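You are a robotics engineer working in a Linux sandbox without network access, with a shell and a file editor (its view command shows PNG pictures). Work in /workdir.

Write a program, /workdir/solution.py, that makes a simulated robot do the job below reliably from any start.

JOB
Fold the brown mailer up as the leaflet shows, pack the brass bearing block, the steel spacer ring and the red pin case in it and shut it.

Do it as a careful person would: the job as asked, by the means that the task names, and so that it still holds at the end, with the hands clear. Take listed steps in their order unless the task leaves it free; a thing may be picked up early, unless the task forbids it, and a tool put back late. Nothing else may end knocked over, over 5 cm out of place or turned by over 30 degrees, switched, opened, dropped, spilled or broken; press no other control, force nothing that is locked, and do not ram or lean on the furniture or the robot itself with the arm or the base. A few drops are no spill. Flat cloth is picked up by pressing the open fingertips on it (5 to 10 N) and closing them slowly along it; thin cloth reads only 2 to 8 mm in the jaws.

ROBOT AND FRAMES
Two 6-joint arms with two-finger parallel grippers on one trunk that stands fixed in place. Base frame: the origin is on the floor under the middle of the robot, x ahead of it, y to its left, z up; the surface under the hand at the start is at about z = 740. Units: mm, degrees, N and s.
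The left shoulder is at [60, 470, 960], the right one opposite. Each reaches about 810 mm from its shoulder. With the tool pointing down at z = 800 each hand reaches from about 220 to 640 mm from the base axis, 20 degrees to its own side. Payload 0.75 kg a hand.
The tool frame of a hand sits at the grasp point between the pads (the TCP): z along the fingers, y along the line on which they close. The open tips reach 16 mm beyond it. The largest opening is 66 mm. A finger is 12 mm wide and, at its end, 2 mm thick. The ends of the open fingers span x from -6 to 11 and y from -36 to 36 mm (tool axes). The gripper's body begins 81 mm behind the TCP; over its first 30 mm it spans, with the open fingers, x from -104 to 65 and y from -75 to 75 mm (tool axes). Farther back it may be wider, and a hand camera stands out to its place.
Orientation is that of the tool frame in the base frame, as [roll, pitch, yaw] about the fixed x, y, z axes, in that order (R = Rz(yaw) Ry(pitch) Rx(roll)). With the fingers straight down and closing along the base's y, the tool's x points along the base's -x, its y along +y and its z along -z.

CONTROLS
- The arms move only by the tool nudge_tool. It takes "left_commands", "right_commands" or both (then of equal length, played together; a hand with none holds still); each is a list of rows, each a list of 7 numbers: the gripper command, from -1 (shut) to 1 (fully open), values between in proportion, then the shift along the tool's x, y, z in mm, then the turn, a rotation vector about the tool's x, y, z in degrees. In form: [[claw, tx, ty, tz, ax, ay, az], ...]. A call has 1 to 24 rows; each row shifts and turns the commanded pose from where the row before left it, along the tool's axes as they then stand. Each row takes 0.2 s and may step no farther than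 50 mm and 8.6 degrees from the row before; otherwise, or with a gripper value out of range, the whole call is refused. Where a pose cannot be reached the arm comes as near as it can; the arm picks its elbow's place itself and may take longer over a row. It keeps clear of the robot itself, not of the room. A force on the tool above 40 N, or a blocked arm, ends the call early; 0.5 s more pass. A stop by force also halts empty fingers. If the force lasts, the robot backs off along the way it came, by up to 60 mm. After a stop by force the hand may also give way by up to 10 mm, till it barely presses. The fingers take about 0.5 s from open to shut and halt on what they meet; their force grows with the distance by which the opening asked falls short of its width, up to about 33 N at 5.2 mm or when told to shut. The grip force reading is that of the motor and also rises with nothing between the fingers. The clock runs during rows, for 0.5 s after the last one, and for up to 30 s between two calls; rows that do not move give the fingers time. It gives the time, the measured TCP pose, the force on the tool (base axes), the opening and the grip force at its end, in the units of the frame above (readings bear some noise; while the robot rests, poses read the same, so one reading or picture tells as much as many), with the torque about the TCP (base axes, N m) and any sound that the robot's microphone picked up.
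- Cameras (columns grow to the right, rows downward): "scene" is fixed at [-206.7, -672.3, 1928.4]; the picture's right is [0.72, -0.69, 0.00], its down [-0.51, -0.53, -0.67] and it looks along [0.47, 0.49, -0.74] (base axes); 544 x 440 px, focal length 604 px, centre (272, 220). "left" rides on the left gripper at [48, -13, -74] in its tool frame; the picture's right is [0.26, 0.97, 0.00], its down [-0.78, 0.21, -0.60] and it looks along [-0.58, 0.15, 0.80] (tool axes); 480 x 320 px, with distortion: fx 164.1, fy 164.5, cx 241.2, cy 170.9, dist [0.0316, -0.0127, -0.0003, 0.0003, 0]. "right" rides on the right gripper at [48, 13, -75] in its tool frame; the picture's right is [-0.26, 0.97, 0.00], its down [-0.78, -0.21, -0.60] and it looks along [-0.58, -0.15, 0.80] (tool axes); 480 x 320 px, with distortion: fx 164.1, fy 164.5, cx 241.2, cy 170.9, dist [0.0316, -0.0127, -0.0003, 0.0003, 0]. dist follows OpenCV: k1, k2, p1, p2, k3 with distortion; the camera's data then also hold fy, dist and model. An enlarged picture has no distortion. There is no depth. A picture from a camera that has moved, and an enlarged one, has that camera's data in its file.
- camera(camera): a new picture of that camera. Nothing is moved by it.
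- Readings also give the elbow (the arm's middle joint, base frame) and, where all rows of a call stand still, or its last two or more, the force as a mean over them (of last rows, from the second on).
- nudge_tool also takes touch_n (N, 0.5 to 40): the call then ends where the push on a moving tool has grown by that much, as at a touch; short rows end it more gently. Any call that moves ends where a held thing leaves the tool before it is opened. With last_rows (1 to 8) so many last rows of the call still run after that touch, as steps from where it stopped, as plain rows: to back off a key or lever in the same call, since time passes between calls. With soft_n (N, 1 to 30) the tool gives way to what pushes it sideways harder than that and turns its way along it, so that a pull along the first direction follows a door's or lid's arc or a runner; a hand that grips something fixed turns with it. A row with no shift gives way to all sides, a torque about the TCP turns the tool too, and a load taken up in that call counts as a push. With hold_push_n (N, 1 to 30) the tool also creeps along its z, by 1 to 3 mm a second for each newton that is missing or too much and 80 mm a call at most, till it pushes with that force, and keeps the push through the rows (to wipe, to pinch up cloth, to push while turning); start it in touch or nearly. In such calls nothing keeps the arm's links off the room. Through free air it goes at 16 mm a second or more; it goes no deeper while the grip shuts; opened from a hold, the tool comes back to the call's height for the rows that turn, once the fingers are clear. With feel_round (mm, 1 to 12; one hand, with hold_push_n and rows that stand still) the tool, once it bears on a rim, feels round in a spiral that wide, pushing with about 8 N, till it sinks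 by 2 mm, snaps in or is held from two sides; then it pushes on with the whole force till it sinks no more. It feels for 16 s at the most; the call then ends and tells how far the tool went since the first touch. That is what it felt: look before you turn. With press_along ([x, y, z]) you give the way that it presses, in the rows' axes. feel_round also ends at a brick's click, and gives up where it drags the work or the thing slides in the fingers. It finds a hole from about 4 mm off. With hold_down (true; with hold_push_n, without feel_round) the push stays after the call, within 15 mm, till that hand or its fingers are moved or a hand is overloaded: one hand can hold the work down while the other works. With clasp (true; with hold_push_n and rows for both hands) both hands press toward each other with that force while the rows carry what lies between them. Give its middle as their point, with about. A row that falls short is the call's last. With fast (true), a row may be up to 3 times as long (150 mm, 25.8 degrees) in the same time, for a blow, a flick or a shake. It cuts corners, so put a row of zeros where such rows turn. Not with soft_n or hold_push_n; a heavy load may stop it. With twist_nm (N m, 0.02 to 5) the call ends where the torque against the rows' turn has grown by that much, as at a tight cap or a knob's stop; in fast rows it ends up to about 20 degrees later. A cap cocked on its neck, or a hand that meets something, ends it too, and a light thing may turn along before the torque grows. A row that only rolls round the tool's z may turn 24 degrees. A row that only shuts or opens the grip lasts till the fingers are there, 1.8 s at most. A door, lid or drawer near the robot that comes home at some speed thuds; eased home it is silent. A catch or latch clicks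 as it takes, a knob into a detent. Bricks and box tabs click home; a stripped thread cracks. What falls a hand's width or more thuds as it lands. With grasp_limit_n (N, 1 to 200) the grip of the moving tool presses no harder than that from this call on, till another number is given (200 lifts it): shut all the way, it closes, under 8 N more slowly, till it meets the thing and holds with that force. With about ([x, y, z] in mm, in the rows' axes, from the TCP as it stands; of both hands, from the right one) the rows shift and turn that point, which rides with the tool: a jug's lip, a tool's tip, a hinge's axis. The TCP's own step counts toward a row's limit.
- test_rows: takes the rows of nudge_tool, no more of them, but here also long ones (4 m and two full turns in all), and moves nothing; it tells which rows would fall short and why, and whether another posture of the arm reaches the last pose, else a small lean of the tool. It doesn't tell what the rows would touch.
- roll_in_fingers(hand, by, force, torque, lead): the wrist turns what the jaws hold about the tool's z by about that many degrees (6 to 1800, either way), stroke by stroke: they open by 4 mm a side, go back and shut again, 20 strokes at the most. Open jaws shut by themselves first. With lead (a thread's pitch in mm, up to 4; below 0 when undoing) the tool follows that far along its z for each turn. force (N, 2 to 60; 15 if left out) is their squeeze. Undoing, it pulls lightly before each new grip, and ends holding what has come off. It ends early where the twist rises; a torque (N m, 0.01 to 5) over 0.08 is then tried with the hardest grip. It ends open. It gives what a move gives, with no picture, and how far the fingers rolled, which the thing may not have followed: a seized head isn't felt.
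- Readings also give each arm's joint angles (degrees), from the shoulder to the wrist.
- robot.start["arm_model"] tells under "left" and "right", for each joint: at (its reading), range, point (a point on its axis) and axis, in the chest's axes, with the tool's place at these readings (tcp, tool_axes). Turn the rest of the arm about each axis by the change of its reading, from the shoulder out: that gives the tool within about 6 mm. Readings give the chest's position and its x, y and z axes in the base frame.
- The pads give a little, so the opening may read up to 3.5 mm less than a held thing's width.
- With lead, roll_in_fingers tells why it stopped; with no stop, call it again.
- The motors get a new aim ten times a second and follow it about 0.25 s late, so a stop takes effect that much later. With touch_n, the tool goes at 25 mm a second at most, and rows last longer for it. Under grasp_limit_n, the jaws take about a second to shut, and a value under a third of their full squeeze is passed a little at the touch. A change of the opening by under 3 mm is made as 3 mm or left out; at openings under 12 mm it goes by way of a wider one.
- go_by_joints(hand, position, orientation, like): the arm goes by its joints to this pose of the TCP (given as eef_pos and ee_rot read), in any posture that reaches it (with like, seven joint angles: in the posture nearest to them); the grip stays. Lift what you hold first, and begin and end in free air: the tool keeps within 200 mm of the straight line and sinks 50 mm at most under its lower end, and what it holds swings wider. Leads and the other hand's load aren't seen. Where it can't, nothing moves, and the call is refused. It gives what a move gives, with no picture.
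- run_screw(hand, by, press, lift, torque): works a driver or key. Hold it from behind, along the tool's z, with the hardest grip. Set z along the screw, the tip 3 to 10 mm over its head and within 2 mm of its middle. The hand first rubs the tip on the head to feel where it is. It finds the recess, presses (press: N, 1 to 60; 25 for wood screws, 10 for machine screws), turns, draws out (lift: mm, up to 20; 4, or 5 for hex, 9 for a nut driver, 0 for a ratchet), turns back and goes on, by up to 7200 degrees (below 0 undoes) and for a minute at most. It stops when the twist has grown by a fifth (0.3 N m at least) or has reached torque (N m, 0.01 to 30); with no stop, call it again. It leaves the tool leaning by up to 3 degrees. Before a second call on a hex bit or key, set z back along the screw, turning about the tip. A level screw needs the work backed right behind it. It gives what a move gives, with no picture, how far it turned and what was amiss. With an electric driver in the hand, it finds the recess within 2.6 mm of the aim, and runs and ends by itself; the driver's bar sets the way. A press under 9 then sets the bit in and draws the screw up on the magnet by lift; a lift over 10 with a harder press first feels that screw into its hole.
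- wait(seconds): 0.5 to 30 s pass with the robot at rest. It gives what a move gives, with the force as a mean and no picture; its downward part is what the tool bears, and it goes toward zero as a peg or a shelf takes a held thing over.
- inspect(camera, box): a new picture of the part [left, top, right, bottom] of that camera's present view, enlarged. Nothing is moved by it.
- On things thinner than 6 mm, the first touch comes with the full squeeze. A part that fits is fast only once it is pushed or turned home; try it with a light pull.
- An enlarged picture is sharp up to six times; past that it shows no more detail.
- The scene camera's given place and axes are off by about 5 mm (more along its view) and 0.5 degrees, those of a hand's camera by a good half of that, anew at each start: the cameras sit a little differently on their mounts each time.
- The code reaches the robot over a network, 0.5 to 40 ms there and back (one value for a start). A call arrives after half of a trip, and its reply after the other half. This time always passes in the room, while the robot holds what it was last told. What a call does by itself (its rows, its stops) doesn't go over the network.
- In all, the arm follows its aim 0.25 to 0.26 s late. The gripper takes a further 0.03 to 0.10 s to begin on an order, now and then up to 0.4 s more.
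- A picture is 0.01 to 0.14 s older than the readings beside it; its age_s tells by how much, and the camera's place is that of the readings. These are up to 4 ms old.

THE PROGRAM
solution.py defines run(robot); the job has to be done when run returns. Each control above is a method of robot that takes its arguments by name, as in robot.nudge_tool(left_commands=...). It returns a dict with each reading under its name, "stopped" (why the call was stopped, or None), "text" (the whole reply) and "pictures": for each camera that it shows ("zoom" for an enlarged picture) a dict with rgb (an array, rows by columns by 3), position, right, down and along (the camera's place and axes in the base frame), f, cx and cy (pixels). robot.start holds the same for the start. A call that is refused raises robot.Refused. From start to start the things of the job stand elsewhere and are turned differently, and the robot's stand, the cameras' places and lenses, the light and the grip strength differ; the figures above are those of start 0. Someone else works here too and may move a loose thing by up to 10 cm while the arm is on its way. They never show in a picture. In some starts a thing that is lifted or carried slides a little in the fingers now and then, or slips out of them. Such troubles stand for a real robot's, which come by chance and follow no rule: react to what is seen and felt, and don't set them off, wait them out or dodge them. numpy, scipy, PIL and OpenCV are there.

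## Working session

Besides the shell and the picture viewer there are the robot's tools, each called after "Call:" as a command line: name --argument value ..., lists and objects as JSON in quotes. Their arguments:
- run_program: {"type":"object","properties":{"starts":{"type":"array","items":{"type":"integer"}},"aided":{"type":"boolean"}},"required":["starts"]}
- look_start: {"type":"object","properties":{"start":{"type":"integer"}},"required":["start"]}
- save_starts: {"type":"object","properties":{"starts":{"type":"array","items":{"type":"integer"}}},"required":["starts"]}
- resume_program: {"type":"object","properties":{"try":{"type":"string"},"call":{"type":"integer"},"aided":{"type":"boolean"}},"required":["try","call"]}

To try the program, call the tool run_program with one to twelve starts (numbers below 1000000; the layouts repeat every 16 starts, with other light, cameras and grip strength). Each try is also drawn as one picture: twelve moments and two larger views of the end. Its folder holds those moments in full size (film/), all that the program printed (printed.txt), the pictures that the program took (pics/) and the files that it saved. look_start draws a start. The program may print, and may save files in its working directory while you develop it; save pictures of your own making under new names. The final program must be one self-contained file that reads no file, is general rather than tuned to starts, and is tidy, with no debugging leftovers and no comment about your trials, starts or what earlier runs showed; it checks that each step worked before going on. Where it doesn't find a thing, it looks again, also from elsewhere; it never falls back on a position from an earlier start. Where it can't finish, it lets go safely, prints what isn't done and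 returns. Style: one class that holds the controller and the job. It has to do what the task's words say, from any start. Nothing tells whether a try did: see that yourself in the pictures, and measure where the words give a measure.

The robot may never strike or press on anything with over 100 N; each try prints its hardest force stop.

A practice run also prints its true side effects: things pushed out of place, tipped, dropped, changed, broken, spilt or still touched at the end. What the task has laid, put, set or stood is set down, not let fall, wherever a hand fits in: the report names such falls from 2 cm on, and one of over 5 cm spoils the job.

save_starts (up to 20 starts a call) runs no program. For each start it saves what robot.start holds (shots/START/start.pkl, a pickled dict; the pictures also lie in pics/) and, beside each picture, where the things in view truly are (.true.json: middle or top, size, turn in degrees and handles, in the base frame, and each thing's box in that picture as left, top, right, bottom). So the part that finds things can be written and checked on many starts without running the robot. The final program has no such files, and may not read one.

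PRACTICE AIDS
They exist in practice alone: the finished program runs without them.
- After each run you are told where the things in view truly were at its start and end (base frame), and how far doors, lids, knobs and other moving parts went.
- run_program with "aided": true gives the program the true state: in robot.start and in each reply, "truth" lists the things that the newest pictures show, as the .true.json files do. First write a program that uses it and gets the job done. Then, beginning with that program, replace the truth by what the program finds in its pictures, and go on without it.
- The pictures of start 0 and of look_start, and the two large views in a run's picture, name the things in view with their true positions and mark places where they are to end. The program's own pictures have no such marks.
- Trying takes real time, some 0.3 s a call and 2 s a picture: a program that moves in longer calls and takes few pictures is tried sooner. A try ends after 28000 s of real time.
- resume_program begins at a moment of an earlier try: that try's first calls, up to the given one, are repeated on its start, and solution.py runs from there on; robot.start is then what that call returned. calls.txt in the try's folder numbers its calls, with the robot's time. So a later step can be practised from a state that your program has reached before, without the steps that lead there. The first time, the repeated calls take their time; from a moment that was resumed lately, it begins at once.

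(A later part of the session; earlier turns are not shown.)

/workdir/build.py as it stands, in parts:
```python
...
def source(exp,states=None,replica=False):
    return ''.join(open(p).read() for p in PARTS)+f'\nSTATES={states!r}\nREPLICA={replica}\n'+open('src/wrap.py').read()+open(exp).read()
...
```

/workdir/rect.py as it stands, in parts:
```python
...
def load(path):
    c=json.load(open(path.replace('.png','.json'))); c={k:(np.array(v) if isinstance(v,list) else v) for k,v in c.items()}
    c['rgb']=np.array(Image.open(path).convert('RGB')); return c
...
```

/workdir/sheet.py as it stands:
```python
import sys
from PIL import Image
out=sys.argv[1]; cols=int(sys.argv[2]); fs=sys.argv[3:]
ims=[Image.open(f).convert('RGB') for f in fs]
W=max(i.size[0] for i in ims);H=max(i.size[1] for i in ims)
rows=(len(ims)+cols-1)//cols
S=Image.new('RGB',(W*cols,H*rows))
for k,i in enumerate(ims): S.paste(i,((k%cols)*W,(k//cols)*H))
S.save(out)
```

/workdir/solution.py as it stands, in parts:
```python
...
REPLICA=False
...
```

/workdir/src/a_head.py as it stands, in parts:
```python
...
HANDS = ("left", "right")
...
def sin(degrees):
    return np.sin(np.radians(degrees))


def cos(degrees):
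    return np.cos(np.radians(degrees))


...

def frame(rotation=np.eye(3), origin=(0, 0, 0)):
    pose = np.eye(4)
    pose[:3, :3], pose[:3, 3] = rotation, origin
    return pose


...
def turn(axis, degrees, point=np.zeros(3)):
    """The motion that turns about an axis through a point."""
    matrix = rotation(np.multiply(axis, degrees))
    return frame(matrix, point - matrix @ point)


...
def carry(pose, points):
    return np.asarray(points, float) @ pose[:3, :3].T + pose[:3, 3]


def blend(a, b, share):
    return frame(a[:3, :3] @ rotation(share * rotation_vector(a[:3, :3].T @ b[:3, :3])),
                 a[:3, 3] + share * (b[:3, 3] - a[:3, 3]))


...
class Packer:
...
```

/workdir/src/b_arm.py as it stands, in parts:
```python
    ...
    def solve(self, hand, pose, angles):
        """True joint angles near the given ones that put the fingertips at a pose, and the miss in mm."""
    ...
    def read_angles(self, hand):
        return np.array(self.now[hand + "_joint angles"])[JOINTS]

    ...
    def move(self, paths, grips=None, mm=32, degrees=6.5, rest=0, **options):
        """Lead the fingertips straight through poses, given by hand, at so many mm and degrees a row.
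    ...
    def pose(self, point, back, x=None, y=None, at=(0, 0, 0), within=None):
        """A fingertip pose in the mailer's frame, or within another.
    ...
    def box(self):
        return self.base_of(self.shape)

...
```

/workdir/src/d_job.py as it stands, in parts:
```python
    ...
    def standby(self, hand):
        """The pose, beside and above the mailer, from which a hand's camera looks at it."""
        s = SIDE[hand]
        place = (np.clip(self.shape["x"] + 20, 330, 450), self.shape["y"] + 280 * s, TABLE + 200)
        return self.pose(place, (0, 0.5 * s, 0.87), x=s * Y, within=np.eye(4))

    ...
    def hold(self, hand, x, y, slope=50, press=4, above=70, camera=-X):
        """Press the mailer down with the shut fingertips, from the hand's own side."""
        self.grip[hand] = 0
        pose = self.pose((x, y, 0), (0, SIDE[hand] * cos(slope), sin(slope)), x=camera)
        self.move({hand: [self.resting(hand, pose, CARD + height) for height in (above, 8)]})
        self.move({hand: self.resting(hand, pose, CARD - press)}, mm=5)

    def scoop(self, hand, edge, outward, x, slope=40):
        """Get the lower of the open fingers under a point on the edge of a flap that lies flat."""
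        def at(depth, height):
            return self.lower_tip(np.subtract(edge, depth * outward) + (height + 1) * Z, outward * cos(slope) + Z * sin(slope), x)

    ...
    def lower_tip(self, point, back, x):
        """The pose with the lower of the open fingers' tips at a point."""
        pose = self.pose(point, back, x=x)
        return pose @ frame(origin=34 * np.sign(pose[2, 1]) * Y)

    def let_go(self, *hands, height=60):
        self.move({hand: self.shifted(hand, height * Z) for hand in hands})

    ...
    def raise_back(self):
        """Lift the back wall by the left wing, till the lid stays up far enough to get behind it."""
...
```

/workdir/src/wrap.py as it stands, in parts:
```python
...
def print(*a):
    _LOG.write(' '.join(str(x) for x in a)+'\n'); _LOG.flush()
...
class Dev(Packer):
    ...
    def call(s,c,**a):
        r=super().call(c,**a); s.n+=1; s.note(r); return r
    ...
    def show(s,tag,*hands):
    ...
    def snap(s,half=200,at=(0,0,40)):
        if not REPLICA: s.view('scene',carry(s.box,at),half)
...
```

```bash
cd /workdir && cat src/d_job.py src/wrap.py build.py last.sh dev/x3.py
```

```text
    # ------------------------------------------------------- basic handlings

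    def standby(self, hand):
        """The pose, beside and above the mailer, from which a hand's camera looks at it."""
        s = SIDE[hand]
        place = (np.clip(self.shape["x"] + 20, 330, 450), self.shape["y"] + 280 * s, TABLE + 200)
        return self.pose(place, (0, 0.5 * s, 0.87), x=s * Y, within=np.eye(4))

    def retire(self, *hands):
        self.move({hand: self.standby(hand) for hand in hands}, dict.fromkeys(hands, 66))

    def look(self, **spreads):
        """Stand back and measure the mailer's place and the named hinges."""
        self.retire(*HANDS)
        views = [self.view("scene", carry(self.box, (60, 0, 30)))] + [self.view(hand) for hand in HANDS]
        return self.fit_mailer(views, **spreads)

    def survey(self):
        """Find the flat blank, and use it to gauge the arms and the cameras."""
        for hand, s in SIDE.items():
            self.swing(hand, self.pose((320, 480 * s, 1020), Z, x=-X, within=np.eye(4)))
        found = self.search_blank(self.view("scene"))
        if not found:
            raise Trouble("the blank is not to be seen")
        self.shape.update(found)
        views = [self.view("scene", carry(self.box, (80, 0, 0)), 310)]
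        self.fit_mailer(views)
        centre = frame(origin=(max(self.shape["x"], 290), self.shape["y"], TABLE))
        for point, back, x in (((70, 210, 170), (0, 0.15, 1), -X), ((160, 150, 120), (0.4, 0.7, 0.65), -X),
                               ((30, 210, 110), (0, 1, 0.8), -X), ((90, 170, 130), (0, 0.55, 0.85), Y),
                               ((70, 150, 140), (-0.4, 0.2, 0.9), (1, 1, 0))):
            self.move({hand: self.pose(np.multiply(point, (1, s, 1)), np.multiply(back, (1, s, 1)),
                                       x=np.multiply(x, (1, s, 1)), within=centre) for hand, s in SIDE.items()}, rest=1)
            views += [self.view(hand) for hand in HANDS]
        self.calibrate(views)

    def resting(self, hand, pose, height):
        """A pose shifted up or down till the fingertips' lowest corner is at a height over the table."""
        half = self.grip[hand] / 2 + 1.5
        lowest = carry(pose, [(x, y, 0) for x in (-5, 5) for y in (-half, half)])[:, 2].min()
        return frame(origin=(TABLE + height - lowest) * Z) @ pose

    def hold(self, hand, x, y, slope=50, press=4, above=70, camera=-X):
        """Press the mailer down with the shut fingertips, from the hand's own side."""
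        self.grip[hand] = 0
        pose = self.pose((x, y, 0), (0, SIDE[hand] * cos(slope), sin(slope)), x=camera)
        self.move({hand: [self.resting(hand, pose, CARD + height) for height in (above, 8)]})
        self.move({hand: self.resting(hand, pose, CARD - press)}, mm=5)

    def scoop(self, hand, edge, outward, x, slope=40):
        """Get the lower of the open fingers under a point on the edge of a flap that lies flat."""
        def at(depth, height):
            return self.lower_tip(np.subtract(edge, depth * outward) + (height + 1) * Z, outward * cos(slope) + Z * sin(slope), x)

        self.move({hand: [at(-12, 70), at(-8, 6)]}, {hand: 66})
        self.settle(hand, within=1.5)
        self.move({hand: [at(-7, -1), at(2, -1), at(9, 0), at(11, 5), at(14, 10)]}, mm=3)

    def lower_tip(self, point, back, x):
        """The pose with the lower of the open fingers' tips at a point."""
        pose = self.pose(point, back, x=x)
        return pose @ frame(origin=34 * np.sign(pose[2, 1]) * Y)

    def let_go(self, *hands, height=60):
        self.move({hand: self.shifted(hand, height * Z) for hand in hands})

    def slide(self, x, y, yaw):
        """Slide the flat blank to a place, caged by shut fingertips in the notches between back ears and wings."""
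        def poses(along, across, height):
            return {hand: self.resting(hand, self.pose((along, s * across, 0), (0.05, 0.3 * s, 1), x=s * Y), height)
                    for hand, s in SIDE.items()}

        self.grip = dict.fromkeys(HANDS, 0)
        self.move({hand: [poses(148, 138, height)[hand] for height in (60, 8)] for hand in HANDS})
        self.settle(*HANDS, within=1.5)
        self.move(poses(148, 138, -1), mm=4)
        self.move(poses(142.5, 113, -1), mm=5)
        self.show('in', *HANDS)
        start = dict(self.shape)
        for share in np.linspace(0, 1, 5)[1:]:
            self.shape.update(x=start["x"] + min(1, 2 * share) * (x - start["x"]), y=start["y"] + share * (y - start["y"]),
                              yaw=start["yaw"] + share * (yaw - start["yaw"]))
            self.move(poses(142.5, 113, -1), mm=10, degrees=3)
        self.move({hand: [poses(145, 125, 4)[hand], poses(146, 132, 60)[hand]] for hand in HANDS})

    # ------------------------------------------------------------------- job

    def raise_back(self):
        """Lift the back wall by the left wing, till the lid stays up far enough to get behind it."""
        def on_arc(angle, y, tilt):
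            arc = turn(-Y, angle, 66.5 * X)
            return self.box @ arc @ np.linalg.inv(self.box) @ self.lower_tip((222, y, -1), (0, cos(tilt), sin(tilt)), -X)

        self.hold("right", -12, -75, slope=45)
        self.scoop("left", (222, 161, 0), Y, -X)
        self.show('scoop', *HANDS)
        self.move({"left": [on_arc(12, 135, 32), on_arc(25, 115, 20)]}, mm=15)
        self.show('25', *HANDS)
        self.move({"left": [on_arc(angle, 100, tilt) for angle, tilt in ((40, 8), (55, 0), (70, -3), (85, -5), (96, -5), (106, -5))]})
        self.show('106', *HANDS)
        self.move({"left": [on_arc(85, 100, -5), on_arc(65, 110, 0), on_arc(50, 125, 0), on_arc(42, 200, 0)]})
        self.show('rest', *HANDS)

    def press_back(self):
        """Bend the back wall right over the floor and keep it there, so that it stays nearly upright."""
        def on_arc(angle, radius, y, behind, outward):
            normal, radial = np.array([sin(angle), 0, -cos(angle)]), np.array([cos(angle), 0, sin(angle)])
            return self.pose(66.5 * X + radius * radial + 3 * normal + Z, Y + behind * normal + outward * radial, x=-radial - 0.5 * Z)

        self.let_go("right", height=25)
        self.hold("right", 15, -215, above=25)
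        self.move({"left": [on_arc(16, 150, 215, 0, 0.8), on_arc(20, 150, 110, 0, 0.55)]}, {"left": 0})
        self.show('under', *HANDS)
        self.move({"left": [on_arc(40, 140, 90, 0.1, 0.4), on_arc(60, 130, 80, 0.35, 0.5), on_arc(80, 120, 75, 0.6, 0.6)]})
        self.show('80', *HANDS)
        self.move({"left": [on_arc(100, 110, 70, 0.9, 0.6), on_arc(120, 105, 60, 1.2, 0.4), on_arc(135, 105, 60, 1.4, 0.2), on_arc(145, 105, 60, 1.5, 0)]})
        self.show('145', *HANDS)
        self.call("wait", seconds=7)
        self.move({"left": [on_arc(120, 105, 65, 1.2, 0.4), on_arc(95, 115, 80, 0.8, 0.6), on_arc(75, 125, 90, 0.5, 0.6), on_arc(62, 135, 110, 0.3, 0.6),
                            on_arc(58, 150, 220, 0.1, 0.6)]})
        self.let_go("right")


import pickle, sys, traceback
np.set_printoptions(precision=1,suppress=True,linewidth=250)
_LOG=open('log.txt','w') if not REPLICA else sys.stdout
def print(*a):
    _LOG.write(' '.join(str(x) for x in a)+'\n'); _LOG.flush()
TRUE={'front wall':'front','back wall':'back','lid':'lid','tuck flap':'tuck'}
SHORT={'front':'F','back':'B','lid':'lid','tuck':'tk'}
for _s in HANDS:
    for _n,_m,_k in (('outer wall','outer','O'),('wall top','top','T'),('inner wall','inner','I'),('front ear','front ear','fe'),('back ear','back ear','be'),('lid wing','wing','w')):
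        TRUE[_s+' '+_n]=_s+' '+_m; SHORT[_s+' '+_m]=_s[0]+_k
class Dev(Packer):
    VERB=1
    def __init__(s,robot):
        key=(round(robot.start.get('time',-1),1),)+tuple(np.round(robot.start.get('left_eef_pos',[0])))
        s.marks={}; s.views=[]
        if STATES:
            k=min(STATES,key=lambda k:np.abs(np.array(k[1:])-key[1:]).sum()+abs(k[0]-key[0])); s.__dict__.update(pickle.loads(STATES[k])); s.robot=robot; s.now=robot.start
            s.overview['rgb']=np.zeros(s.overview['rgb'],np.uint8)
        else:
            s.n=0; s.true={}; s.things={}; s.tch={}; s.tilt=0; s.miss=0; s.stage='start'; super().__init__(robot); s.note(robot.start)
    def note(s,r):
        for k,v in r.get('touched',{}).items(): s.tch[k]=max(v,s.tch.get(k,0))
        for t in r.get('truth') or []:
            n=t['name']
            if n=='brown mailer': s.true.update(x=t['centre'][0],y=t['centre'][1],yaw=(t['yaw']+90+180)%360-180); s.tilt=t['tilt']; s.lift=t['centre'][2]-741.4
            elif n.startswith('brown mailer ') and 'now' in t: s.true[TRUE[n[13:]]]=t['now']
            elif 'centre' in t: s.things[n]=t
        if r.get('stopped'): print('STOPPED',r['stopped'][:150])
        if s.VERB>1 and 'left_eef_pos' in r: print('TEXT',{k:v for k,v in r.items() if not k.startswith(('left_','right_','truth','pictures','chest','text'))},r['text'][:r['text'].find('left_eef_pos')][:600])
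        for k in r:
            if not k.startswith(('left_','right_','truth','pictures','chest','text','time','stopped','touched','arm_model','taken')) and 'times;' not in k and 'joints allow' not in k: print('   NOTE',s.n,k,str(r[k])[:150])
    def note_miss(s,hand,miss): s.miss=max(s.miss,miss)
    def call(s,c,**a):
        r=super().call(c,**a); s.n+=1; s.note(r); return r
    def mark(s,name):
        s.call('wait',seconds=.5); s.stage=name
        if REPLICA: print('MARK',name,s.n); return
        d={k:v for k,v in s.__dict__.items() if k not in ('robot','marks','now','views')}; d['overview']=dict(d['overview'],rgb=d['overview']['rgb'].shape)
        s.marks[name]=(s.n,(round(s.now['time'],1),)+tuple(float(v) for v in np.round(s.now['left_eef_pos'])),pickle.dumps(d)); pickle.dump(s.marks,open('marks.pkl','wb')); print('MARK',name,s.n,'t',s.now['time'])
    def fmt(s,d): return ' '.join(f'{SHORT[k]}{d[k]:.0f}' for k in HINGES if abs(d.get(k,0))>1.5)
    def show(s,tag,*hands):
        o=f'{s.n:3d} {tag:9s}'; B=np.linalg.inv(s.box)
        for h in hands:
            p=carry(B,s.where(h)[:3,3]); o+=f" {h[0]}{p.round().astype(int)} e{p-carry(B,s.aim[h][:3,3])} f{np.round(B[:3,:3]@s.now[h+'_contact_force']).astype(int)}".replace('  ',' ').replace('[ ','[')
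        if 'x' in s.true:
            c=carry(B,[s.true['x'],s.true['y'],0]); o+=f" box({c[0]:.0f},{c[1]:.0f},{s.true['yaw']-s.shape['yaw']:.0f})"+(f' tilt{s.tilt:.0f}' if s.tilt>1.5 else '')+' '+s.fmt(s.true)
        if s.miss>1: o+=f' MISS{s.miss:.0f}'
        if s.tch: o+='\n        '+' '.join(f"{k[0][0]}{k[0][k[0].find('_'):]}>{k[1]}:{v:.1f}" for k,v in s.tch.items())
        s.tch={}; s.miss=0; print(o)
    def snap(s,half=200,at=(0,0,40)):
        if not REPLICA: s.view('scene',carry(s.box,at),half)
    def peek(s,*cams):
        if not REPLICA:
            for c in cams: s.call('camera',camera=c)
    def fit_mailer(s,views,**k):
        d=super().fit_mailer(views,**k)
        print(f'{s.n:3d} fit',' '.join(f"{SHORT.get(n,n)} {s.shape[n]:.0f}({s.shape[n]-s.true.get(n,np.nan):+.0f}~{d[n]:.0f})" for n in d)); return d
    if REPLICA:
        def survey(s): s.shape.update(s.true); s.retire(*HANDS)
        def look(s,*a,**k):
            s.retire(*HANDS); s.shape.update(s.true); return {n:.1 for n in s.shape}
def run(robot):
    b=Dev(robot)
    try: experiment(b)
    except Exception: print(traceback.format_exc()[-900:])
    print('time',b.now['time'])
    return b if REPLICA else None
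import sys,pickle,glob
PARTS=sorted(glob.glob('src/[a-y]_*.py'))
def source(exp,states=None,replica=False):
    return ''.join(open(p).read() for p in PARTS)+f'\nSTATES={states!r}\nREPLICA={replica}\n'+open('src/wrap.py').read()+open(exp).read()
if __name__=='__main__':
    st={}
    for a in sys.argv[2:]:
        r,m=a.split(':')
        for d in sorted(glob.glob(f'runs/{r}*')):
            M=pickle.load(open(d+'/marks.pkl','rb'))
            if m in M: n,k,blob=M[m]; st[k]=blob; print(d[5:],'call',n)
    open('solution.py','w').write(source(sys.argv[1],st or None))
n=$(ls runs | sort | tail -1 | cut -c1-3)
for d in runs/${n}_*; do echo "== $d"; cat $d/log.txt $d/printed.txt | cut -c1-240 | tail -${3:-200}; done
python3 sheet.py pics/a.png ${1:-3} $(for d in runs/${n}_*; do ls $d/pics/*.png | grep -v /000_ | tail -${2:-9}; done) 2>/dev/null
def experiment(b):
    if REPLICA: b.survey()
    b.peek('scene'); b.raise_back(); b.snap(250); b.press_back(); b.show('done',*HANDS); b.look(back=15,lid=5); b.mark('B')
```

```bash
cd /workdir && cat sim.py rs.py
```

```text
"""Own approximate replica of the cell, for designing motions (dev only)."""
import numpy as np, mujoco, pickle, json, cv2
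from scipy.spatial.transform import Rotation as Rot
from scipy.spatial import ConvexHull
from kin import Arm, J
TH=2.8
def fm(a,k=1e-3): return ' '.join(f'{v*k:.6g}' for v in np.ravel(a))
def mir(P,sx=1,sy=1): return [(x*sx,y*sy) for x,y in P]
EAR=[(69.5,106),(69.5,164),(73,167.3),(122,167.3),(135,142),(137,106)]
WING=[(142,98.5),(144,112),(152,127),(168,144),(196,161),(240,161),(262,98.5)]
def rect(x0,x1,y0,y1): return [(x0,y0),(x1,y0),(x1,y1),(x0,y1)]
PAN={'floor':(None,None,None,rect(-66.5,66.5,-108.3,108.3)),
 'F':('floor',(-66.5,0),(0,1,0),rect(-139,-66.5,-105.5,105.5)),
 'B':('floor',(66.5,0),(0,-1,0),rect(66.5,139.8,-105.5,105.5)),
 'lid':('B',(139.8,0),(0,-1,0),rect(139.8,268.8,-97.5,97.5)),
 'tuck':('lid',(268.8,0),(0,-1,0),[(268.8,-92.5),(318,-92.5),(331,-87),(336,-74),(336,74),(331,87),(318,92.5),(268.8,92.5)])}
for s,k in ((1,'l'),(-1,'r')):
    PAN[k+'fe']=('F',(0,104.8*s),(s,0,0),mir(EAR,-1,s)); PAN[k+'be']=('B',(0,104.8*s),(s,0,0),mir(EAR,1,s))
    PAN[k+'O']=('floor',(0,108.3*s),(s,0,0),mir(rect(-68,68,108.3,181.3),1,s))
    PAN[k+'T']=(k+'O',(0,181.3*s),(s,0,0),mir(rect(-64,64,181.3,188.1),1,s))
    PAN[k+'I']=(k+'T',(0,188.1*s),(s,0,0),mir([(-64,188.1),(64,188.1),(61,259.3),(-61,259.3)],1,s))
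    PAN[k+'w']=('lid',(0,97.3*s),(s,0,0),mir(WING,1,s))
LEN={'F':211,'B':211,'lid':195,'tuck':185,'fe':67,'be':67,'O':133,'T':128,'I':128,'w':120}
LONG={'F':'front wall','B':'back wall','lid':'lid','tuck':'tuck flap'}
for s in ('left','right'):
    for n,k in (('outer wall','O'),('wall top','T'),('inner wall','I'),('front ear','fe'),('back ear','be'),('lid wing','w')): LONG[s[0]+k]=s+' '+n
ITEMS={'brass bearing block':('box',(35,17,8),.25),'steel spacer ring':('cylinder',(25,8),.15),'red pin case':('box',(46,9,9),.03)}
FING=np.array([(-2.5,0,16),(7.5,0,16),(-2.5,1.2,16),(7.5,1.2,16),(-31,1.5,-48),(31,1.5,-48),(-31,30,-48),(24,30,-48),(-24,4,-73),(24,4,-73),(-24,29,-73),(24,29,-73),(-10,0,-5),(14,0,-5)],float)
KP=[60,200,220,30,50,10];FR=[.3,2.1,1.9,.17,.17,.066];DAMP=[7,22,22,3,5,1]
DEF=dict(k=.5,alpha=.52,y0=8,lim=143,limT=143,mu_t=.8,mu_c=.5,mu_f=.9,dens=.5,brk=.3,hid=0,fric=.008,latch=1.)
class Refused(Exception): pass
class Sim:
    Refused=Refused
    def __init__(s,start,seed=0,**par):
        s.par=P=DEF|par; s.rng=np.random.default_rng(seed)
        st=pickle.load(open(f'/workdir/shots/{start%16}/start.pkl','rb')); s.st=st
        tr={t['name']:t for c in ('scene','left','right') for t in json.load(open(f'/workdir/shots/{start%16}/pics/000_{c}.true.json'))['things']}
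        s.arm={h:Arm(st['arm_model'][h]) for h in ('left','right')}
        A='';W='';ACT='';EQ='';EX=''
        fr=lambda mu,pr:f'friction="{mu} .004 .0001" priority="{pr}"'
        for h,a in s.arm.items():
            T,_,As,Ps=a.fk(np.zeros(6),True); y=Ps[0][1]; ct='contype="%d" conaffinity="%d"'%((2,13) if h=='left' else (4,11))
            geo=[f'<geom name="{h}_base" type="cylinder" size=".05 .04" pos="{fm([60,y,915])}" contype="0" conaffinity="0" mass=".5"/>',
                 f'<geom name="{h}_upper" type="box" size=".025 .035 .16" pos="{fm([60,y,1110])}" contype="0" conaffinity="0" mass=".1"/>',
                 f'<geom name="{h}_fore" type="box" size=".022 .03 .1" pos="{fm([119.5,y,1350])}" {ct} mass=".1"/>',
                 f'<geom name="{h}_fore2" type="box" size=".03 .036 .058" pos="{fm([119.5,y,1518])}" {ct} mass=".1"/>',
                 f'<geom name="{h}_wrist" type="box" size=".025 .033 .035" pos="{fm([119.5,y,1595])}" {ct} mass=".05"/>','']
            for i in range(6):
                W+=f'<body name="{h}{i}" gravcomp="1"><joint name="{h}{i}" pos="{fm(Ps[i])}" axis="{fm(As[i],1)}" range="{fm(a.lim[i],1)}" frictionloss="{FR[i]}" damping="{DAMP[i]}" armature="{[.2,.4,.4,.05,.05,.01][i]}" solreffriction=".004 1" solimpfriction=".999 .999 .001"/>'+geo[i]
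                ACT+=f'<position name="{h}{i}" joint="{h}{i}" kp="{KP[i]}"/>'
            sy=-13 if h=='left' else 13
            W+=f'<body name="{h}_tool" gravcomp="1" pos="{fm(T[:3,3])}"><geom name="{h}_rail" type="box" size=".032 .077 .0135" pos="-.002 0 -.0865" {ct} mass=".12"/><geom name="{h}_motor" type="box" size=".026 .02 .018" pos="-.016 0 -.116" {ct} mass=".05"/>'
            W+=f'<geom name="{h}_cam" type="sphere" size=".0125" pos="{fm([51,sy,-79])}" {ct} mass=".001"/><geom name="{h}_bracket" type="box" size=".036 .023 .014" pos="-.078 0 -.113" euler="0 .45 0" {ct} mass=".04"/>'
            for k in (1,-1):
                A+=f'<mesh name="{h}f{k}" vertex="{fm(FING*[1,k,1])}"/>'
                W+=f'<body name="{h}_f{k}" gravcomp="1"><joint name="{h}g{k}" type="slide" axis="0 {k} 0" range="0 .033" damping="60" armature=".3"/><geom name="{h}_fing{k}" type="mesh" mesh="{h}f{k}" {ct} mass=".01" {fr(P["mu_f"],3)} condim="4" rgba=".25 .25 .25 1"/></body>'
            W+='</body>'*7
            EQ+=f'<joint joint1="{h}g1" joint2="{h}g-1" solref=".003 1" solimp=".999 .999 .001"/>'
            ACT+=f'<position name="{h}g" joint="{h}g1" kp="25000" forcerange="-66 66" forcelimited="true"/>'
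        def body(n):
            nonlocal A
            par,piv,ax,poly=PAN[n]; V=[(x,y,z) for x,y in poly for z in (-TH/2,TH/2)]
            area=ConvexHull(poly).volume; c=np.mean(poly,0); ext=np.ptp(poly,axis=0)
            o=f'<body name="{n}"'
            if par is None:
                m=tr['brown mailer'] if 'at' not in P else dict(centre=list(P['at'][:2]),yaw=P['at'][2]-90); o+=f' pos="{fm(m["centre"][:2]+[740+TH/2])}" euler="0 0 {np.radians(m["yaw"]+90)}"><freejoint name="floor"/>'
            else:
                lim=P['limT'] if n[1:] in ('T','I') else P['lim']
                o+=f'><joint name="{n}" pos="{fm(piv+(0,))}" axis="{fm(ax,1)}" range="-1.6 {np.radians(lim)}" armature="2e-5" damping="{.012*s.L(n)}" frictionloss="{P["fric"]*s.L(n)}" solreflimit=".003 1" solimplimit=".999 .999 .001" solreffriction=".004 1" solimpfriction=".99 .99 .001"/>'
            if len(poly)==4 and n[1:]!='I': o+=f'<geom name="{n}" type="box" pos="{fm([*c,0])}" size="{fm([*ext/2,TH/2])}"'
            else: A+=f'<mesh name="{n}" vertex="{fm(V)}"/>'; o+=f'<geom name="{n}" type="mesh" mesh="{n}"'
            o+=f' mass="{area*1e-6*P["dens"]}" contype="1" conaffinity="15" {fr(P["mu_c"],1)} rgba=".72 .53 .33 1"/>'
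            return o+''.join(body(k) for k in PAN if PAN[k][0]==n)+'</body>'
        W+=body('floor')
        for k in 'lr': EX+=f'<exclude body1="{k}O" body2="{k}I"/><exclude body1="floor" body2="{k}I"/>' if P.get('excl',1) else ''
        for n,(ty,sz,ms) in ITEMS.items():
            t=tr[n] if 'at' not in P else dict(centre={'b':[600,-480,748],'s':[620,480,748],'r':[520,520,749]}[n[0]],yaw=0); W+=f'<body name="{n}" pos="{fm(t["centre"])}" euler="0 0 {np.radians(t["yaw"])}"><freejoint/><geom name="{n}" type="{ty}" size="{fm(sz)}" mass="{ms}" contype="1" conaffinity="15" {fr(.4,1)} rgba="{ {"b":".8 .7 .2","s":".7 .7 .75","r":".8 .1 .1"}[n[0]]} 1"/></body>'
        W+=f'<geom name="table" type="box" size=".45 .7 .05" pos=".45 0 .69" contype="8" conaffinity="7" {fr(P["mu_t"],2)} rgba=".3 .42 .6 1"/>'
        W+='<geom name="platform" type="box" size=".1 .7 .012" pos=".08 0 .83" contype="8" conaffinity="7" rgba=".15 .15 .15 1"/>'
        W+='<geom name="margin" type="box" size=".1 .7 .03" pos=".092 0 .822" contype="8" conaffinity="6" rgba=".15 .15 .15 1"/>'
        W+='<geom name="leaflet" type="box" size=".002 .2 .14" pos=".76 -.08 .85" euler="0 .6 0" contype="8" conaffinity="7" rgba=".9 .9 .9 1"/>'
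        xml=f'<mujoco><compiler angle="radian" autolimits="true"/><option timestep=".0015" integrator="implicitfast" cone="elliptic" impratio="5"/><default><geom solref=".004 1" solimp=".99 .999 .0005" rgba=".33 .33 .36 1"/></default><asset>{A}</asset><worldbody>{W}</worldbody><contact>{EX}</contact><equality>{EQ}</equality><actuator>{ACT}</actuator></mujoco>'
        s.m=m=mujoco.MjModel.from_xml_string(xml); s.d=d=mujoco.MjData(m)
        s.qi={h:np.array([m.joint(f'{h}{i}').qposadr[0] for i in range(6)]) for h in s.arm}
        s.ai={h:np.array([m.actuator(f'{h}{i}').id for i in range(6)]) for h in s.arm}
        s.H=[n for n in PAN if n!='floor']; s.hj=np.array([m.joint(n).id for n in s.H]); s.hq=m.jnt_qposadr[s.hj]; s.hd=m.jnt_dofadr[s.hj]
        s.hl=np.array([s.L(n) for n in s.H]); s.top=np.zeros(len(s.H)); s.rest=np.zeros(len(s.H)); s.latched={'l':False,'r':False}
        s.cmd={};s.qc={};s.gc={};s.off={}
        for h,a in s.arm.items():
            s.off[h]=np.radians(s.rng.normal(0,1,6)*[.15,.15,.15,.5,.5,1.])*P['hid']
            d.qpos[s.qi[h]]=a.at+s.off[h]; s.qc[h]=a.at.copy(); s.cmd[h]=a.fk(a.at); s.gc[h]=.033
            for k in (1,-1): d.joint(f'{h}g{k}').qpos=.033
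        s.aim={h:s.qc[h].copy() for h in s.arm}; s.gaim=dict(s.gc); s.touched={}; s.frames=[]; s.ncall=0; s.maxf=0
        s.gname=[m.geom(i).name for i in range(m.ngeom)]; s.isrob=np.array([n.startswith(('left_','right_')) for n in s.gname])
        s.run(.6); s.t0=d.time; s.start=s.reply()|{'arm_model':st['arm_model'],'pictures':st['pictures']}
    def L(s,n): return LEN[n if n in LEN else n[1:]]/1000
    def crease(s):
        P=s.par; th=s.d.qpos[s.hq]; s.top=np.maximum(s.top,th)
        s.rest=np.maximum(s.rest,.52*th-np.radians(6.3)); s.rest+=np.maximum(.62*th-np.radians(6)-s.rest,0)*.015/3; s.rest=np.minimum(s.rest,np.maximum(th,0)*.8+np.radians(15))
        a=np.degrees(s.top); k=np.maximum(P['k'],P['brk']/np.radians(np.maximum(.48*a+6.3,10)))*s.hl
        s.m.jnt_stiffness[s.hj]=k; s.m.qpos_spring[s.hq]=s.rest
        ang=dict(zip(s.H,np.degrees(th)))
        for c in 'lr':
            if ang[c+'O']>60 and ang[c+'T']+ang[c+'I']>150:
                e=s.d.body('floor').xmat.reshape(3,3).T@(s.d.body(c+'I').xpos+s.d.body(c+'I').xmat.reshape(3,3)@np.array([0,.2593*(1 if c=='l' else -1),0])-s.d.body('floor').xpos)
                if abs(e[1])>.1015-s.par['latch']/1000 and e[2]<.004: s.latched[c]=True
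            if s.latched[c]:
                for n in 'OTI':
                    i=s.H.index(c+n); s.m.jnt_stiffness[s.hj[i]]=4.; s.m.qpos_spring[s.hq[i]]=np.pi/2
    def run(s,T,ramp=None):
        n=max(1,int(round(T/.015))); q0={h:s.qc[h].copy() for h in s.arm}; f6=np.zeros(6); sag={}
        for h,a in s.arm.items():
            T_,_,As,Ps=a.fk((ramp or {}).get(h,s.qc[h]),True); v=np.array([0,.16,.21,.58,.41,.3])/100*(As*np.cross([0,0,1],T_[:3,3]-110*T_[:3,2]-Ps)).sum(1); v[1]+=.0019*As[1]@np.cross([0,0,1],Ps[2]-Ps[1]); sag[h]=np.radians(v)
        for i in range(n):
            for h in s.arm:
                if ramp and h in ramp: s.qc[h]=q0[h]+(ramp[h]-q0[h])*(i+1)/n
                s.aim[h]+=(s.qc[h]-s.aim[h])*.15; s.d.ctrl[s.ai[h]]=s.aim[h]+s.off[h]+sag[h]
                s.gaim[h]+=np.clip(s.gc[h]-s.gaim[h],-.001,.001); s.d.actuator(h+'g').ctrl=s.gaim[h]
            s.crease(); mujoco.mj_step(s.m,s.d,10)
            if i%3==0:
                G=s.d.contact.geom
                for k in np.nonzero(s.isrob[G].any(1))[0] if len(G) else []:
                    mujoco.mj_contactForce(s.m,s.d,k,f6); key=tuple(sorted((s.gname[G[k,0]],s.gname[G[k,1]]),key=lambda n:not n.startswith(('left_','right_'))))
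                    if f6[0]>0: s.touched[key]=max(s.touched.get(key,0),f6[0])
    def wrench(s,h):
        a=s.arm[h]; q=s.d.qpos[s.qi[h]]-s.off[h]; T,Jm,_,Ps=a.fk(q,True); Jm=Jm*np.array([1e-3]*3+[1]*3)[:,None]
        di=s.m.jnt_dofadr[[s.m.joint(f'{h}{i}').id for i in range(6)]]
        tau=s.d.actuator_force[s.ai[h]]-s.d.qfrc_bias[di]+s.d.qfrc_gravcomp[di]-s.m.dof_damping[di]*s.d.qvel[di]
        return T,q,-np.linalg.solve(Jm@Jm.T+1e-4*np.eye(6),Jm@tau),Ps
    def truth(s):
        o=[]
        for n,b in [('brown mailer','floor')]+[(n,n) for n in ITEMS]:
            R=s.d.body(b).xmat.reshape(3,3); o.append(dict(name=n,centre=(s.d.body(b).xpos*1000).tolist(),yaw=np.degrees(np.arctan2(R[1,0],R[0,0]))-(90 if b=='floor' else 0),tilt=np.degrees(np.arccos(min(1,R[2,2])))))
        return o+[dict(name='brown mailer '+LONG[n],now=float(np.degrees(s.d.qpos[q]))) for n,q in zip(s.H,s.hq)]
    def reply(s,stopped=None):
        r={'stopped':stopped,'text':'','time':s.d.time-getattr(s,'t0',s.d.time),'truth':s.truth(),'pictures':{},'touched':s.touched,'chest position':[0,0,960.],'chest axes':np.eye(3).tolist()}; s.touched={}
        for h in s.arm:
            T,q,w,Ps=s.wrench(h)
            r|={h+'_eef_pos':T[:3,3].tolist(),h+'_ee_rot':Rot.from_matrix(T[:3,:3]).as_euler('xyz',degrees=True).tolist(),h+'_contact_force':w[:3].tolist(),h+'_ft_torque':w[3:].tolist(),h+'_grip_width':float(s.d.joint(h+'g1').qpos[0]*2000),h+'_gripper_force':abs(float(s.d.actuator(h+'g').force[0]))/2,h+'_joint angles':np.insert(np.degrees(q),2,0).tolist()}
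        return r
    def keep(s): s.frames.append((s.ncall,s.d.time-s.t0,s.d.geom_xpos.copy(),s.d.geom_xmat.copy()))
    def nudge_tool(s,left_commands=None,right_commands=None,grasp_limit_n=None,**kw):
        rows={h:r for h,r in (('left',left_commands),('right',right_commands)) if r}; stop=None; s.ncall+=1
        N=len(next(iter(rows.values()))); assert N<=24
        for h in rows:
            if grasp_limit_n: s.m.actuator(h+'g').forcerange=[-2*min(33,grasp_limit_n),66]
            for r in rows[h]:
                if np.linalg.norm(r[1:4])>50 or np.linalg.norm(r[4:])>8.6 or abs(r[0])>1: raise Refused(str(r))
        for i in range(N):
            ramp={}
            for h in rows:
                r=rows[h][i]; D=np.eye(4); D[:3,:3]=Rot.from_rotvec(r[4:],degrees=True).as_matrix(); D[:3,3]=r[1:4]
                s.cmd[h]=s.cmd[h]@D; ramp[h],e=s.arm[h].ik(s.cmd[h],s.qc[h]); s.gc[h]=(r[0]+1)*.0165-(.002 if r[0]<=-1 else 0)
                if e>2: s.touched[(h,'UNREACHED')]=max(e,s.touched.get((h,'UNREACHED'),0))
            s.run(max(.2,max(np.abs(ramp[h]-s.qc[h]).max() for h in rows)/1.5),ramp); s.keep()
            f=max(np.linalg.norm(s.wrench(h)[2][:3]) for h in rows); s.maxf=max(s.maxf,f)
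            if f>40:
                stop=f'force {f:.0f} in row {i+1}'
                for h in rows: s.cmd[h],s.qc[h],_,_=s.wrench(h)
                break
        s.run(.5); s.keep(); return s.reply(stop)
    def go_by_joints(s,hand,position,orientation,like=None):
        T=np.eye(4);T[:3,:3]=Rot.from_euler('xyz',orientation,degrees=True).as_matrix();T[:3,3]=position; a=s.arm[hand]; s.ncall+=1
        ref=s.qc[hand] if like is None else np.radians(np.array(like)[J]); sol=[a.ik(T,q,80) for q in [ref]+[ref*[1,1,1,0,0,0]+np.radians([0,0,0,u,v,w]) for u in (-90,0,90) for v in (-60,60) for w in (-90,90)]]
        sol=[q for q,e in sol if e<1]
        if not sol: raise Refused('no posture')
        q=min(sol,key=lambda q:np.abs(q-ref).sum()); s.cmd[hand]=T; q0=s.qc[hand].copy(); n=int(np.abs(q-q0).max()/.2)+2
        for i in range(n): s.run(.2,{hand:q0+(q-q0)*(i+1)/n}); s.keep()
        s.run(.6); s.keep(); return s.reply()
    def wait(s,seconds): s.ncall+=1; s.run(min(seconds,8)); return s.reply()
    def camera(s,camera): s.ncall+=1; return {'truth':s.truth(),'pictures':{camera:s.st['pictures'][camera]}}
    def inspect(s,camera,box): s.ncall+=1; return {'truth':s.truth(),'pictures':{}}
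    def tris(s):
        if hasattr(s,'_t'): return s._t
        out=[]
        for g in range(s.m.ngeom):
            ty=s.m.geom_type[g]; z=s.m.geom_size[g]
            if ty==7: k=s.m.geom_dataid[g]; V=s.m.mesh_vert[s.m.mesh_vertadr[k]:s.m.mesh_vertadr[k]+s.m.mesh_vertnum[k]]
            elif ty==5: V=np.array([(z[0]*np.cos(t),z[0]*np.sin(t),u*z[1]) for t in np.arange(10)*np.pi/5 for u in (-1,1)])
            else: V=np.array([(a,b,c) for a in (-1,1) for b in (-1,1) for c in (-1,1)])*(z if ty==6 else z[0]*.8)
            h=ConvexHull(V); out.append((V[h.simplices],h.equations[:,:3]))
        s._t=out; return out
    def draw(s,fr,az=200,el=35,half=230,size=(400,320),at=None,hide=('platform','margin')):
        n,t,X,M=fr; W,H=size; a,e=np.radians([az,el]); back=np.array([np.cos(a)*np.cos(e),np.sin(a)*np.cos(e),np.sin(e)]); rt=np.array([-np.sin(a),np.cos(a),0]); C=np.array([rt,np.cross(rt,back),-back])
        c=X[s.m.geom('floor').id]*1000; c[2]=800; c=c if at is None else np.array(at); k=W/2/half
        Z=np.full((H,W),1e9); I=np.full((H,W,3),235,np.uint8); ID=np.full((H,W),-1); N=np.zeros((H,W),np.float32); light=np.array([-.3,.45,.84])
        for g,(T,Nn) in enumerate(s.tris()):
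            if s.gname[g] in hide or s.gname[g].endswith(('_base','_upper')): continue
            R=M[g].reshape(3,3); P=((T@R.T+X[g])*1000-c)@C.T*k+[W/2,H/2,0]; Nw=Nn@R.T; col=s.m.geom_rgba[g,:3]*(np.array([1,1.35,1]) if s.gname[g].startswith('left_') else 1)
            for p,nw in zip(P,Nw):
                if nw@back<=1e-3: continue
                x0,y0=np.maximum(np.floor(p[:,:2].min(0)),0).astype(int); x1,y1=np.minimum(np.ceil(p[:,:2].max(0))+1,[W,H]).astype(int)
                if x1<=x0 or y1<=y0: continue
                mk=np.zeros((y1-y0,x1-x0),np.uint8); cv2.fillConvexPoly(mk,np.round((p[:,:2]-[x0,y0])*16).astype(np.int32),1,8,4)
                nc=C@nw; z=np.clip(p[0,2]-(nc[0]*(np.arange(x0,x1)[None]-p[0,0])+nc[1]*(np.arange(y0,y1)[:,None]-p[0,1]))/nc[2],p[:,2].min(),p[:,2].max())
                w=(mk>0)&(z<Z[y0:y1,x0:x1]); Z[y0:y1,x0:x1][w]=z[w]; I[y0:y1,x0:x1][w]=np.clip(col*255*(.8+.4*(nw@light)),0,255); ID[y0:y1,x0:x1][w]=g
        ed=(ID[1:,1:]!=ID[:-1,1:])|(ID[1:,1:]!=ID[1:,:-1]); I[1:,1:][ed]//=2
        cv2.putText(I,f'{n} {t:.1f}s',(4,14),0,.5,(255,255,0),1); return I
    def film(s,path,calls=None,n=12,cols=4,ends=False,**kw):
        F=[f for f in s.frames if calls is None or calls[0]<=f[0]<=calls[1]]
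        if ends: F=[f for i,f in enumerate(F) if i==len(F)-1 or F[i+1][0]!=f[0]]
        F=[F[int(round(i))] for i in np.linspace(0,len(F)-1,min(n,len(F)))]
        ims=[s.draw(f,**kw) for f in F]; ims+=[ims[0]*0]*(-len(ims)%cols)
        cv2.imwrite(path,np.vstack([np.hstack(ims[i:i+cols]) for i in range(0,len(ims),cols)])[...,::-1])
import sys,time,warnings; warnings.filterwarnings('ignore')
from sim import *
from build import source
def runsim(exp,start,seed=0,**par):
    g={}; exec(compile(source(exp,None,True),'src','exec'),g); S=Sim(start,seed,**par); t=time.time(); b=g['run'](S); print('real',round(time.time()-t,1)); return S,b
if __name__=='__main__':
    kw=eval('dict(%s)'%(sys.argv[3] if len(sys.argv)>3 else '')); fk=eval('dict(%s)'%(sys.argv[4] if len(sys.argv)>4 else ''))
    S,b=runsim(sys.argv[1],int(sys.argv[2]),**kw); S.film('pics/f.png',**fk)
```

View /workdir/start0/pics/000_scene.png

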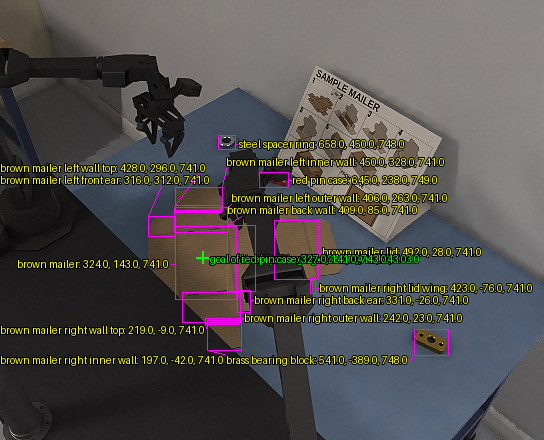

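```bash
cd /workdir && cat > ik.py <<'E'
"""dev: joint angles along pose lists"""
import pickle,numpy as np
from build import source
open('/tmp/none.py','w').write('')
g={}; exec(compile(source('/tmp/none.py',None,True),'src','exec'),g); globals().update({k:v for k,v in g.items() if k!='print' and not k.startswith('__')})
class R: start=pickle.load(open('shots/0/start.pkl','rb'))
b=Packer(R())
def first(hand,pose):
    heading=np.degrees(np.arctan2(abs(pose[1,3]-b.arm[hand]['points'][0,1]),pose[0,3]))
    f=[b.solve(hand,pose,np.array([heading,20,100,t,55,r])) for t in (0,70,-70) for r in (-100,0,100)]
    return min(f,key=lambda a:(a[1]>1)*1000+abs(a[0][3])+.3*abs(a[0][5])+500*(a[0][4]<0))[0]
def trace(hand,poses,tag=''):
    q=first(hand,b.standby(hand)); last=b.standby(hand); print('--',tag,hand,q.round())
    for P in poses:
        worst=0;jump=0
        for k in range(1,13):
            q0=q; q,m=b.solve(hand,blend(last,P,k/12),q); worst=max(worst,m); jump=max(jump,np.abs(q-q0).max())
        last=P; print('  ',P[:3,3].round(),q.round(),f'MISS{worst:.0f}' if worst>1 else '',f'jump{jump:.0f}' if jump>15 else '')
E
cat > /tmp/t1.py <<'E'
from ik import *
b.shape.update(x=280,y=0,yaw=0)
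for x in (-X,X):
    def on_arc(angle,y,tilt): return b.box@turn(-Y,angle,66.5*X)@np.linalg.inv(b.box)@b.lower_tip((222,y,-1),(0,cos(tilt),sin(tilt)),x)
    trace('left',[on_arc(*a) for a in ((0,165,40),(25,115,20),(55,100,0),(85,100,-5),(106,100,-5))],str(x))
def on_arc(angle, radius, y, behind, outward,x):
    normal, radial = np.array([sin(angle), 0, -cos(angle)]), np.array([cos(angle), 0, sin(angle)])
    return b.pose(66.5 * X + radius * radial + 3 * normal + Z+y*Y, Y + behind * normal + outward * radial, x=x)
for x in (X,-X,Z):
    trace('left',[on_arc(*a,x) for a in ((20,150,215,0,.8),(20,150,110,0,.55),(60,130,80,.35,.5),(100,110,70,.9,.6),(120,105,60,1.2,.4),(145,105,60,1.5,0))],str(x))
E
PYTHONPATH=. python3 /tmp/t1.py
```

```text
Traceback (most recent call last):
  File "/tmp/t1.py", line 1, in <module>
    from ik import *
  File "/workdir/ik.py", line 5, in <module>
    g={}; exec(compile(source('/tmp/none.py',None,True),'src','exec'),g); globals().update({k:v for k,v in g.items() if k!='print' and not k.startswith('__')})
          ~~~~^^^^^^^^^^^^^^^^^^^^^^^^^^^^^^^^^^^^^^^^^^^^^^^^^^^^^^^^^^
  File "src", line 2, in <module>
ModuleNotFoundError: No module named 'cv2'
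```

```bash
cd /workdir && echo $PYTHONPATH; cp /tmp/t1.py t1.py; python3 t1.py
```

```text
-- [-1. -0. -0.] left [ 17.  -8. 125.  34.  58. -90.]
   [502. 143. 765.] [ 20.  48.  88.  70.  50. -31.]  
   [474. 103. 834.] [ 23.  42. 103. 105.  57. -80.]  
   [409. 100. 886.] [  24.   40.  111.  111.   79. -118.]  
   [327. 103. 898.] [  28.   33.  125.  112.   82. -155.]  
   [272. 103. 880.] [  34.   32.  135.  118.   83. -175.] MISS30 
-- [1. 0. 0.] left [ 17.  -8. 125.  34.  58. -90.]
   [502. 143. 765.] [  20.   47.   89.   70.   50. -175.] MISS110 
   [474. 103. 834.] [  23.   41.  104.  106.   57. -175.] MISS259 
   [409. 100. 886.] [  24.   40.  113.  112.   79. -175.] MISS373 
   [327. 103. 898.] [  29.   33.  127.  112.   82. -175.] MISS484 
   [272. 103. 880.] [ 33.  34. 135. 118.  83.  -6.] MISS536 jump179
-- [1. 0. 0.] left [ 17.  -8. 125.  34.  58. -90.]
   [488. 215. 789.] [   9.   70.   50.   64.  106. -175.] MISS100 jump17
   [488. 110. 789.] [  18.   70.   53.   77.   92. -175.] MISS104 
   [414.  80. 852.] [  24.   52.   80.   77.   85. -175.] MISS119 
   [330.  70. 850.] [  33.   38.   93.   64.   74. -175.] MISS116 
   [297.  60. 833.] [  38.   36.   97.   61.   67. -175.] MISS65 
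   [262.  60. 804.] [  44.   34.  104.   60.   58. -175.] MISS50 
-- [-1. -0. -0.] left [ 17.  -8. 125.  34.  58. -90.]
   [488. 215. 789.] [  9.  70.  47.  64. 107. -28.] MISS32 
   [488. 110. 789.] [ 18.  70.  50.  77.  92. -30.] MISS31 
   [414.  80. 852.] [ 24.  53.  78.  77.  85. -34.] MISS12 
   [330.  70. 850.] [ 33.  39.  91.  63.  74. -17.]  
   [297.  60. 833.] [ 38.  37.  96.  61.  68. -12.]  
   [262.  60. 804.] [ 43.  35. 103.  59.  58.  -7.]  
-- [0. 0. 1.] left [ 17.  -8. 125.  34.  58. -90.]
   [488. 215. 789.] [  9.  70.  48.  64. 107.  52.] MISS31 
   [488. 110. 789.] [18. 70. 51. 77. 92. 55.] MISS30 
   [414.  80. 852.] [24. 53. 79. 77. 85. 49.] MISS10 
   [330.  70. 850.] [33. 39. 92. 63. 74. 51.]  
   [297.  60. 833.] [38. 37. 97. 61. 67. 52.]  
   [262.  60. 804.] [ 43.  35. 103.  60.  58.  52.]  
```

```bash
cd /workdir && python3 - <<'E'
import re
p='src/a_head.py'; s=open(p).read()
s=s.replace('''def frame(rotation''','''def way(azimuth, elevation, side=1):
    """A direction, with the azimuth counted from x toward one side."""
    return np.array([cos(elevation) * cos(azimuth), side * cos(elevation) * sin(azimuth), sin(elevation)])


def frame(rotation''',1); open(p,'w').write(s)
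p='src/d_job.py'; s=open(p).read()
i=s.index('    def raise_back')
s=s[:i]+'''    def raise_back(self):
        """Lift the back wall by the left wing, till the lid stays up far enough to get behind it."""
        def on_arc(angle, y, tilt):
            arc = turn(-Y, angle, 66.5 * X)
            return self.box @ arc @ np.linalg.inv(self.box) @ self.lower_tip((222, y, -1), way(90, tilt), -X)

        self.hold("right", -12, -70, slope=45, press=6)
        self.scoop("left", (222, 161, 0), Y, -X)
        self.show('scoop', *HANDS)
        self.move({"left": [on_arc(12, 135, 32), on_arc(25, 115, 20)]}, mm=15)
        self.show('25', *HANDS)
        self.move({"left": [on_arc(angle, 90, tilt) for angle, tilt in ((40, 8), (55, 0), (70, -3), (85, -5), (96, -5))]})
        self.show('96', *HANDS)
        self.snap(250)
        self.move({"left": [on_arc(75, 90, -5), on_arc(55, 95, 0), on_arc(35, 110, 5), on_arc(32, 190, 5)]})
        self.show('rest', *HANDS)

    def press_back(self):
        """Bend the back wall right over the floor and keep it there, so that it stays nearly upright."""
        def on_arc(angle, radius, y, azimuth, elevation):
            point = carry(turn(-Y, angle, 66.5 * X + Z), (66.5 + radius, y, -3))
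            return self.pose(point, way(azimuth, elevation), x=-X)

        self.let_go("right", height=25)
        self.hold("right", -12, -150, slope=45, above=25, press=6)
        self.move({"left": [on_arc(18, 160, 200, 90, 25), on_arc(22, 160, 125, 90, 20)]}, {"left": 0})
        self.show('under', *HANDS)
        self.move({"left": [on_arc(40, 145, 100, 75, 10), on_arc(60, 125, 80, 50, 10), on_arc(80, 115, 60, 35, 20)]})
        self.show('80', *HANDS)
        self.move({"left": [on_arc(100, 105, 50, 40, 32), on_arc(120, 100, 45, 55, 48), on_arc(135, 100, 45, 70, 55), on_arc(145, 100, 45, 80, 60)]})
        self.show('145', *HANDS)
        self.snap(250)
        self.call("wait", seconds=7)
        self.move({"left": [on_arc(120, 100, 45, 55, 48), on_arc(100, 105, 50, 40, 32), on_arc(80, 115, 60, 35, 20), on_arc(60, 125, 80, 50, 10),
                            on_arc(58, 130, 220, 70, 15)]})
        self.let_go("right")
'''
s=s.replace("[at(-7, -1), at(2, -1), at(9, 0), at(11, 5), at(14, 10)]","[at(-7, -2.5), at(2, -2.5), at(9, -1), at(11, 5), at(14, 10)]")
open(p,'w').write(s)
p='src/wrap.py'; s=open(p).read()
s=s.replace("""        if 'x' in s.true:""","""            if s.VERB>1 or REPLICA: o+=f" q{s.read_angles(h).round().astype(int)}".replace('  ',' ').replace('  ',' ').replace('[ ','[')
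        if 'x' in s.true:""",1).replace("if s.VERB>1 and 'left_eef_pos' in r","if s.VERB>2 and 'left_eef_pos' in r")
open(p,'w').write(s)
E
python3 rs.py dev/x3.py 0 "at=(280,0,0)" "az=230,el=25,half=330,calls=(6,30)"
```

```text
  5 scoop     l[224 125 40] e[2.4 -0.6 3.2] f[-5 2 -4] q[22 47 86 69 49 -27] r[-11 -67  3] e[1.1 2.7 5.5] f[-5 -8 10] q[50 34 125 119 32 -65] box(1,-1,-1) 
        r_fing1>floor:4.8 l_fing1>table:6.8 l_fing1>lw:3.1
  6 25        l[195 103 97] e[1.1 -0.7 3.1] f[12 -4 -6] q[23 41 103 105 57 -80] r[-11 -67  3] e[1.1 2.7 5.5] f[-5 -8 10] q[50 34 125 119 32 -65] box(1,-1,-1) 
        r_fing1>floor:0.6
  7 96        l[19 92 153] e[1.1 -0.8 2.2] f[9 -4 -8] q[32 32 129 116 81 -170] r[-11 -67  3] e[1.1 2.7 5.5] f[-5 -8 10] q[50 34 125 119 32 -65] box(1,-1,-1) 
        r_fing1>floor:0.5
  8 rest      l[183 186 113] e[1.6 -0.7 3. ] f[11 -3 -8] q[10 45 106 99 80 -93] r[-11 -67  3] e[1.1 2.7 5.5] f[-5 -8 10] q[50 34 125 119 32 -65] box(1,-1,-1) 
        r_fing1>floor:0.5
 12 under     l[216 125 56] e[-0.1 -0.2 -1.1] f[-13  5  7] q[18 51 89 90 63 -47] r[-10 -147  3] e[1.7 2.8 5.5] f[-5 -4 12] q[38 31 137 117 39 -75] box(1,-1,-1) 
        r_fing1>floor:0.5 r_fing1>rO:7.5
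 13 80        l[91 59 115] e[0.9 -0.6 1.7] f[-22 14  5] q[32 61 54 62 101 -6] r[-10 -147  3] e[1.8 2.9 5.5] f[-6 -4 12] q[38 31 137 117 39 -75] box(1,-1,-1) 
        r_fing1>rO:1.3
 14 145       l[-12 44 64] e[0.9 -0.8 2.2] f[8 -10 -5] q[54 26 110 46 30 16] r[-10 -147  3] e[1.8 2.9 5.5] f[-6 -4 12] q[38 31 137 117 39 -75] box(1,-1,-1) 
        r_fing1>rO:1.1
 17 done      l[140 219 112] e[1.4 -0.6 2.6] f[13 -3 -6] q[7 43 98 71 86 -47] r[-10 -147  63] e[2.3 2.5 5.3] f[7 7 -9] q[38 18 138 103 35 -57] box(1,-1,-1) 
        r_fing1>rO:1.1
MARK B 19
time 50.235000000001875
real 4.9
```

```bash
cd /workdir && sed -i 's/press=6/press=9/g' src/d_job.py && python3 build.py dev/x3.py 016:A
```

```text
016_start0 call 49
```

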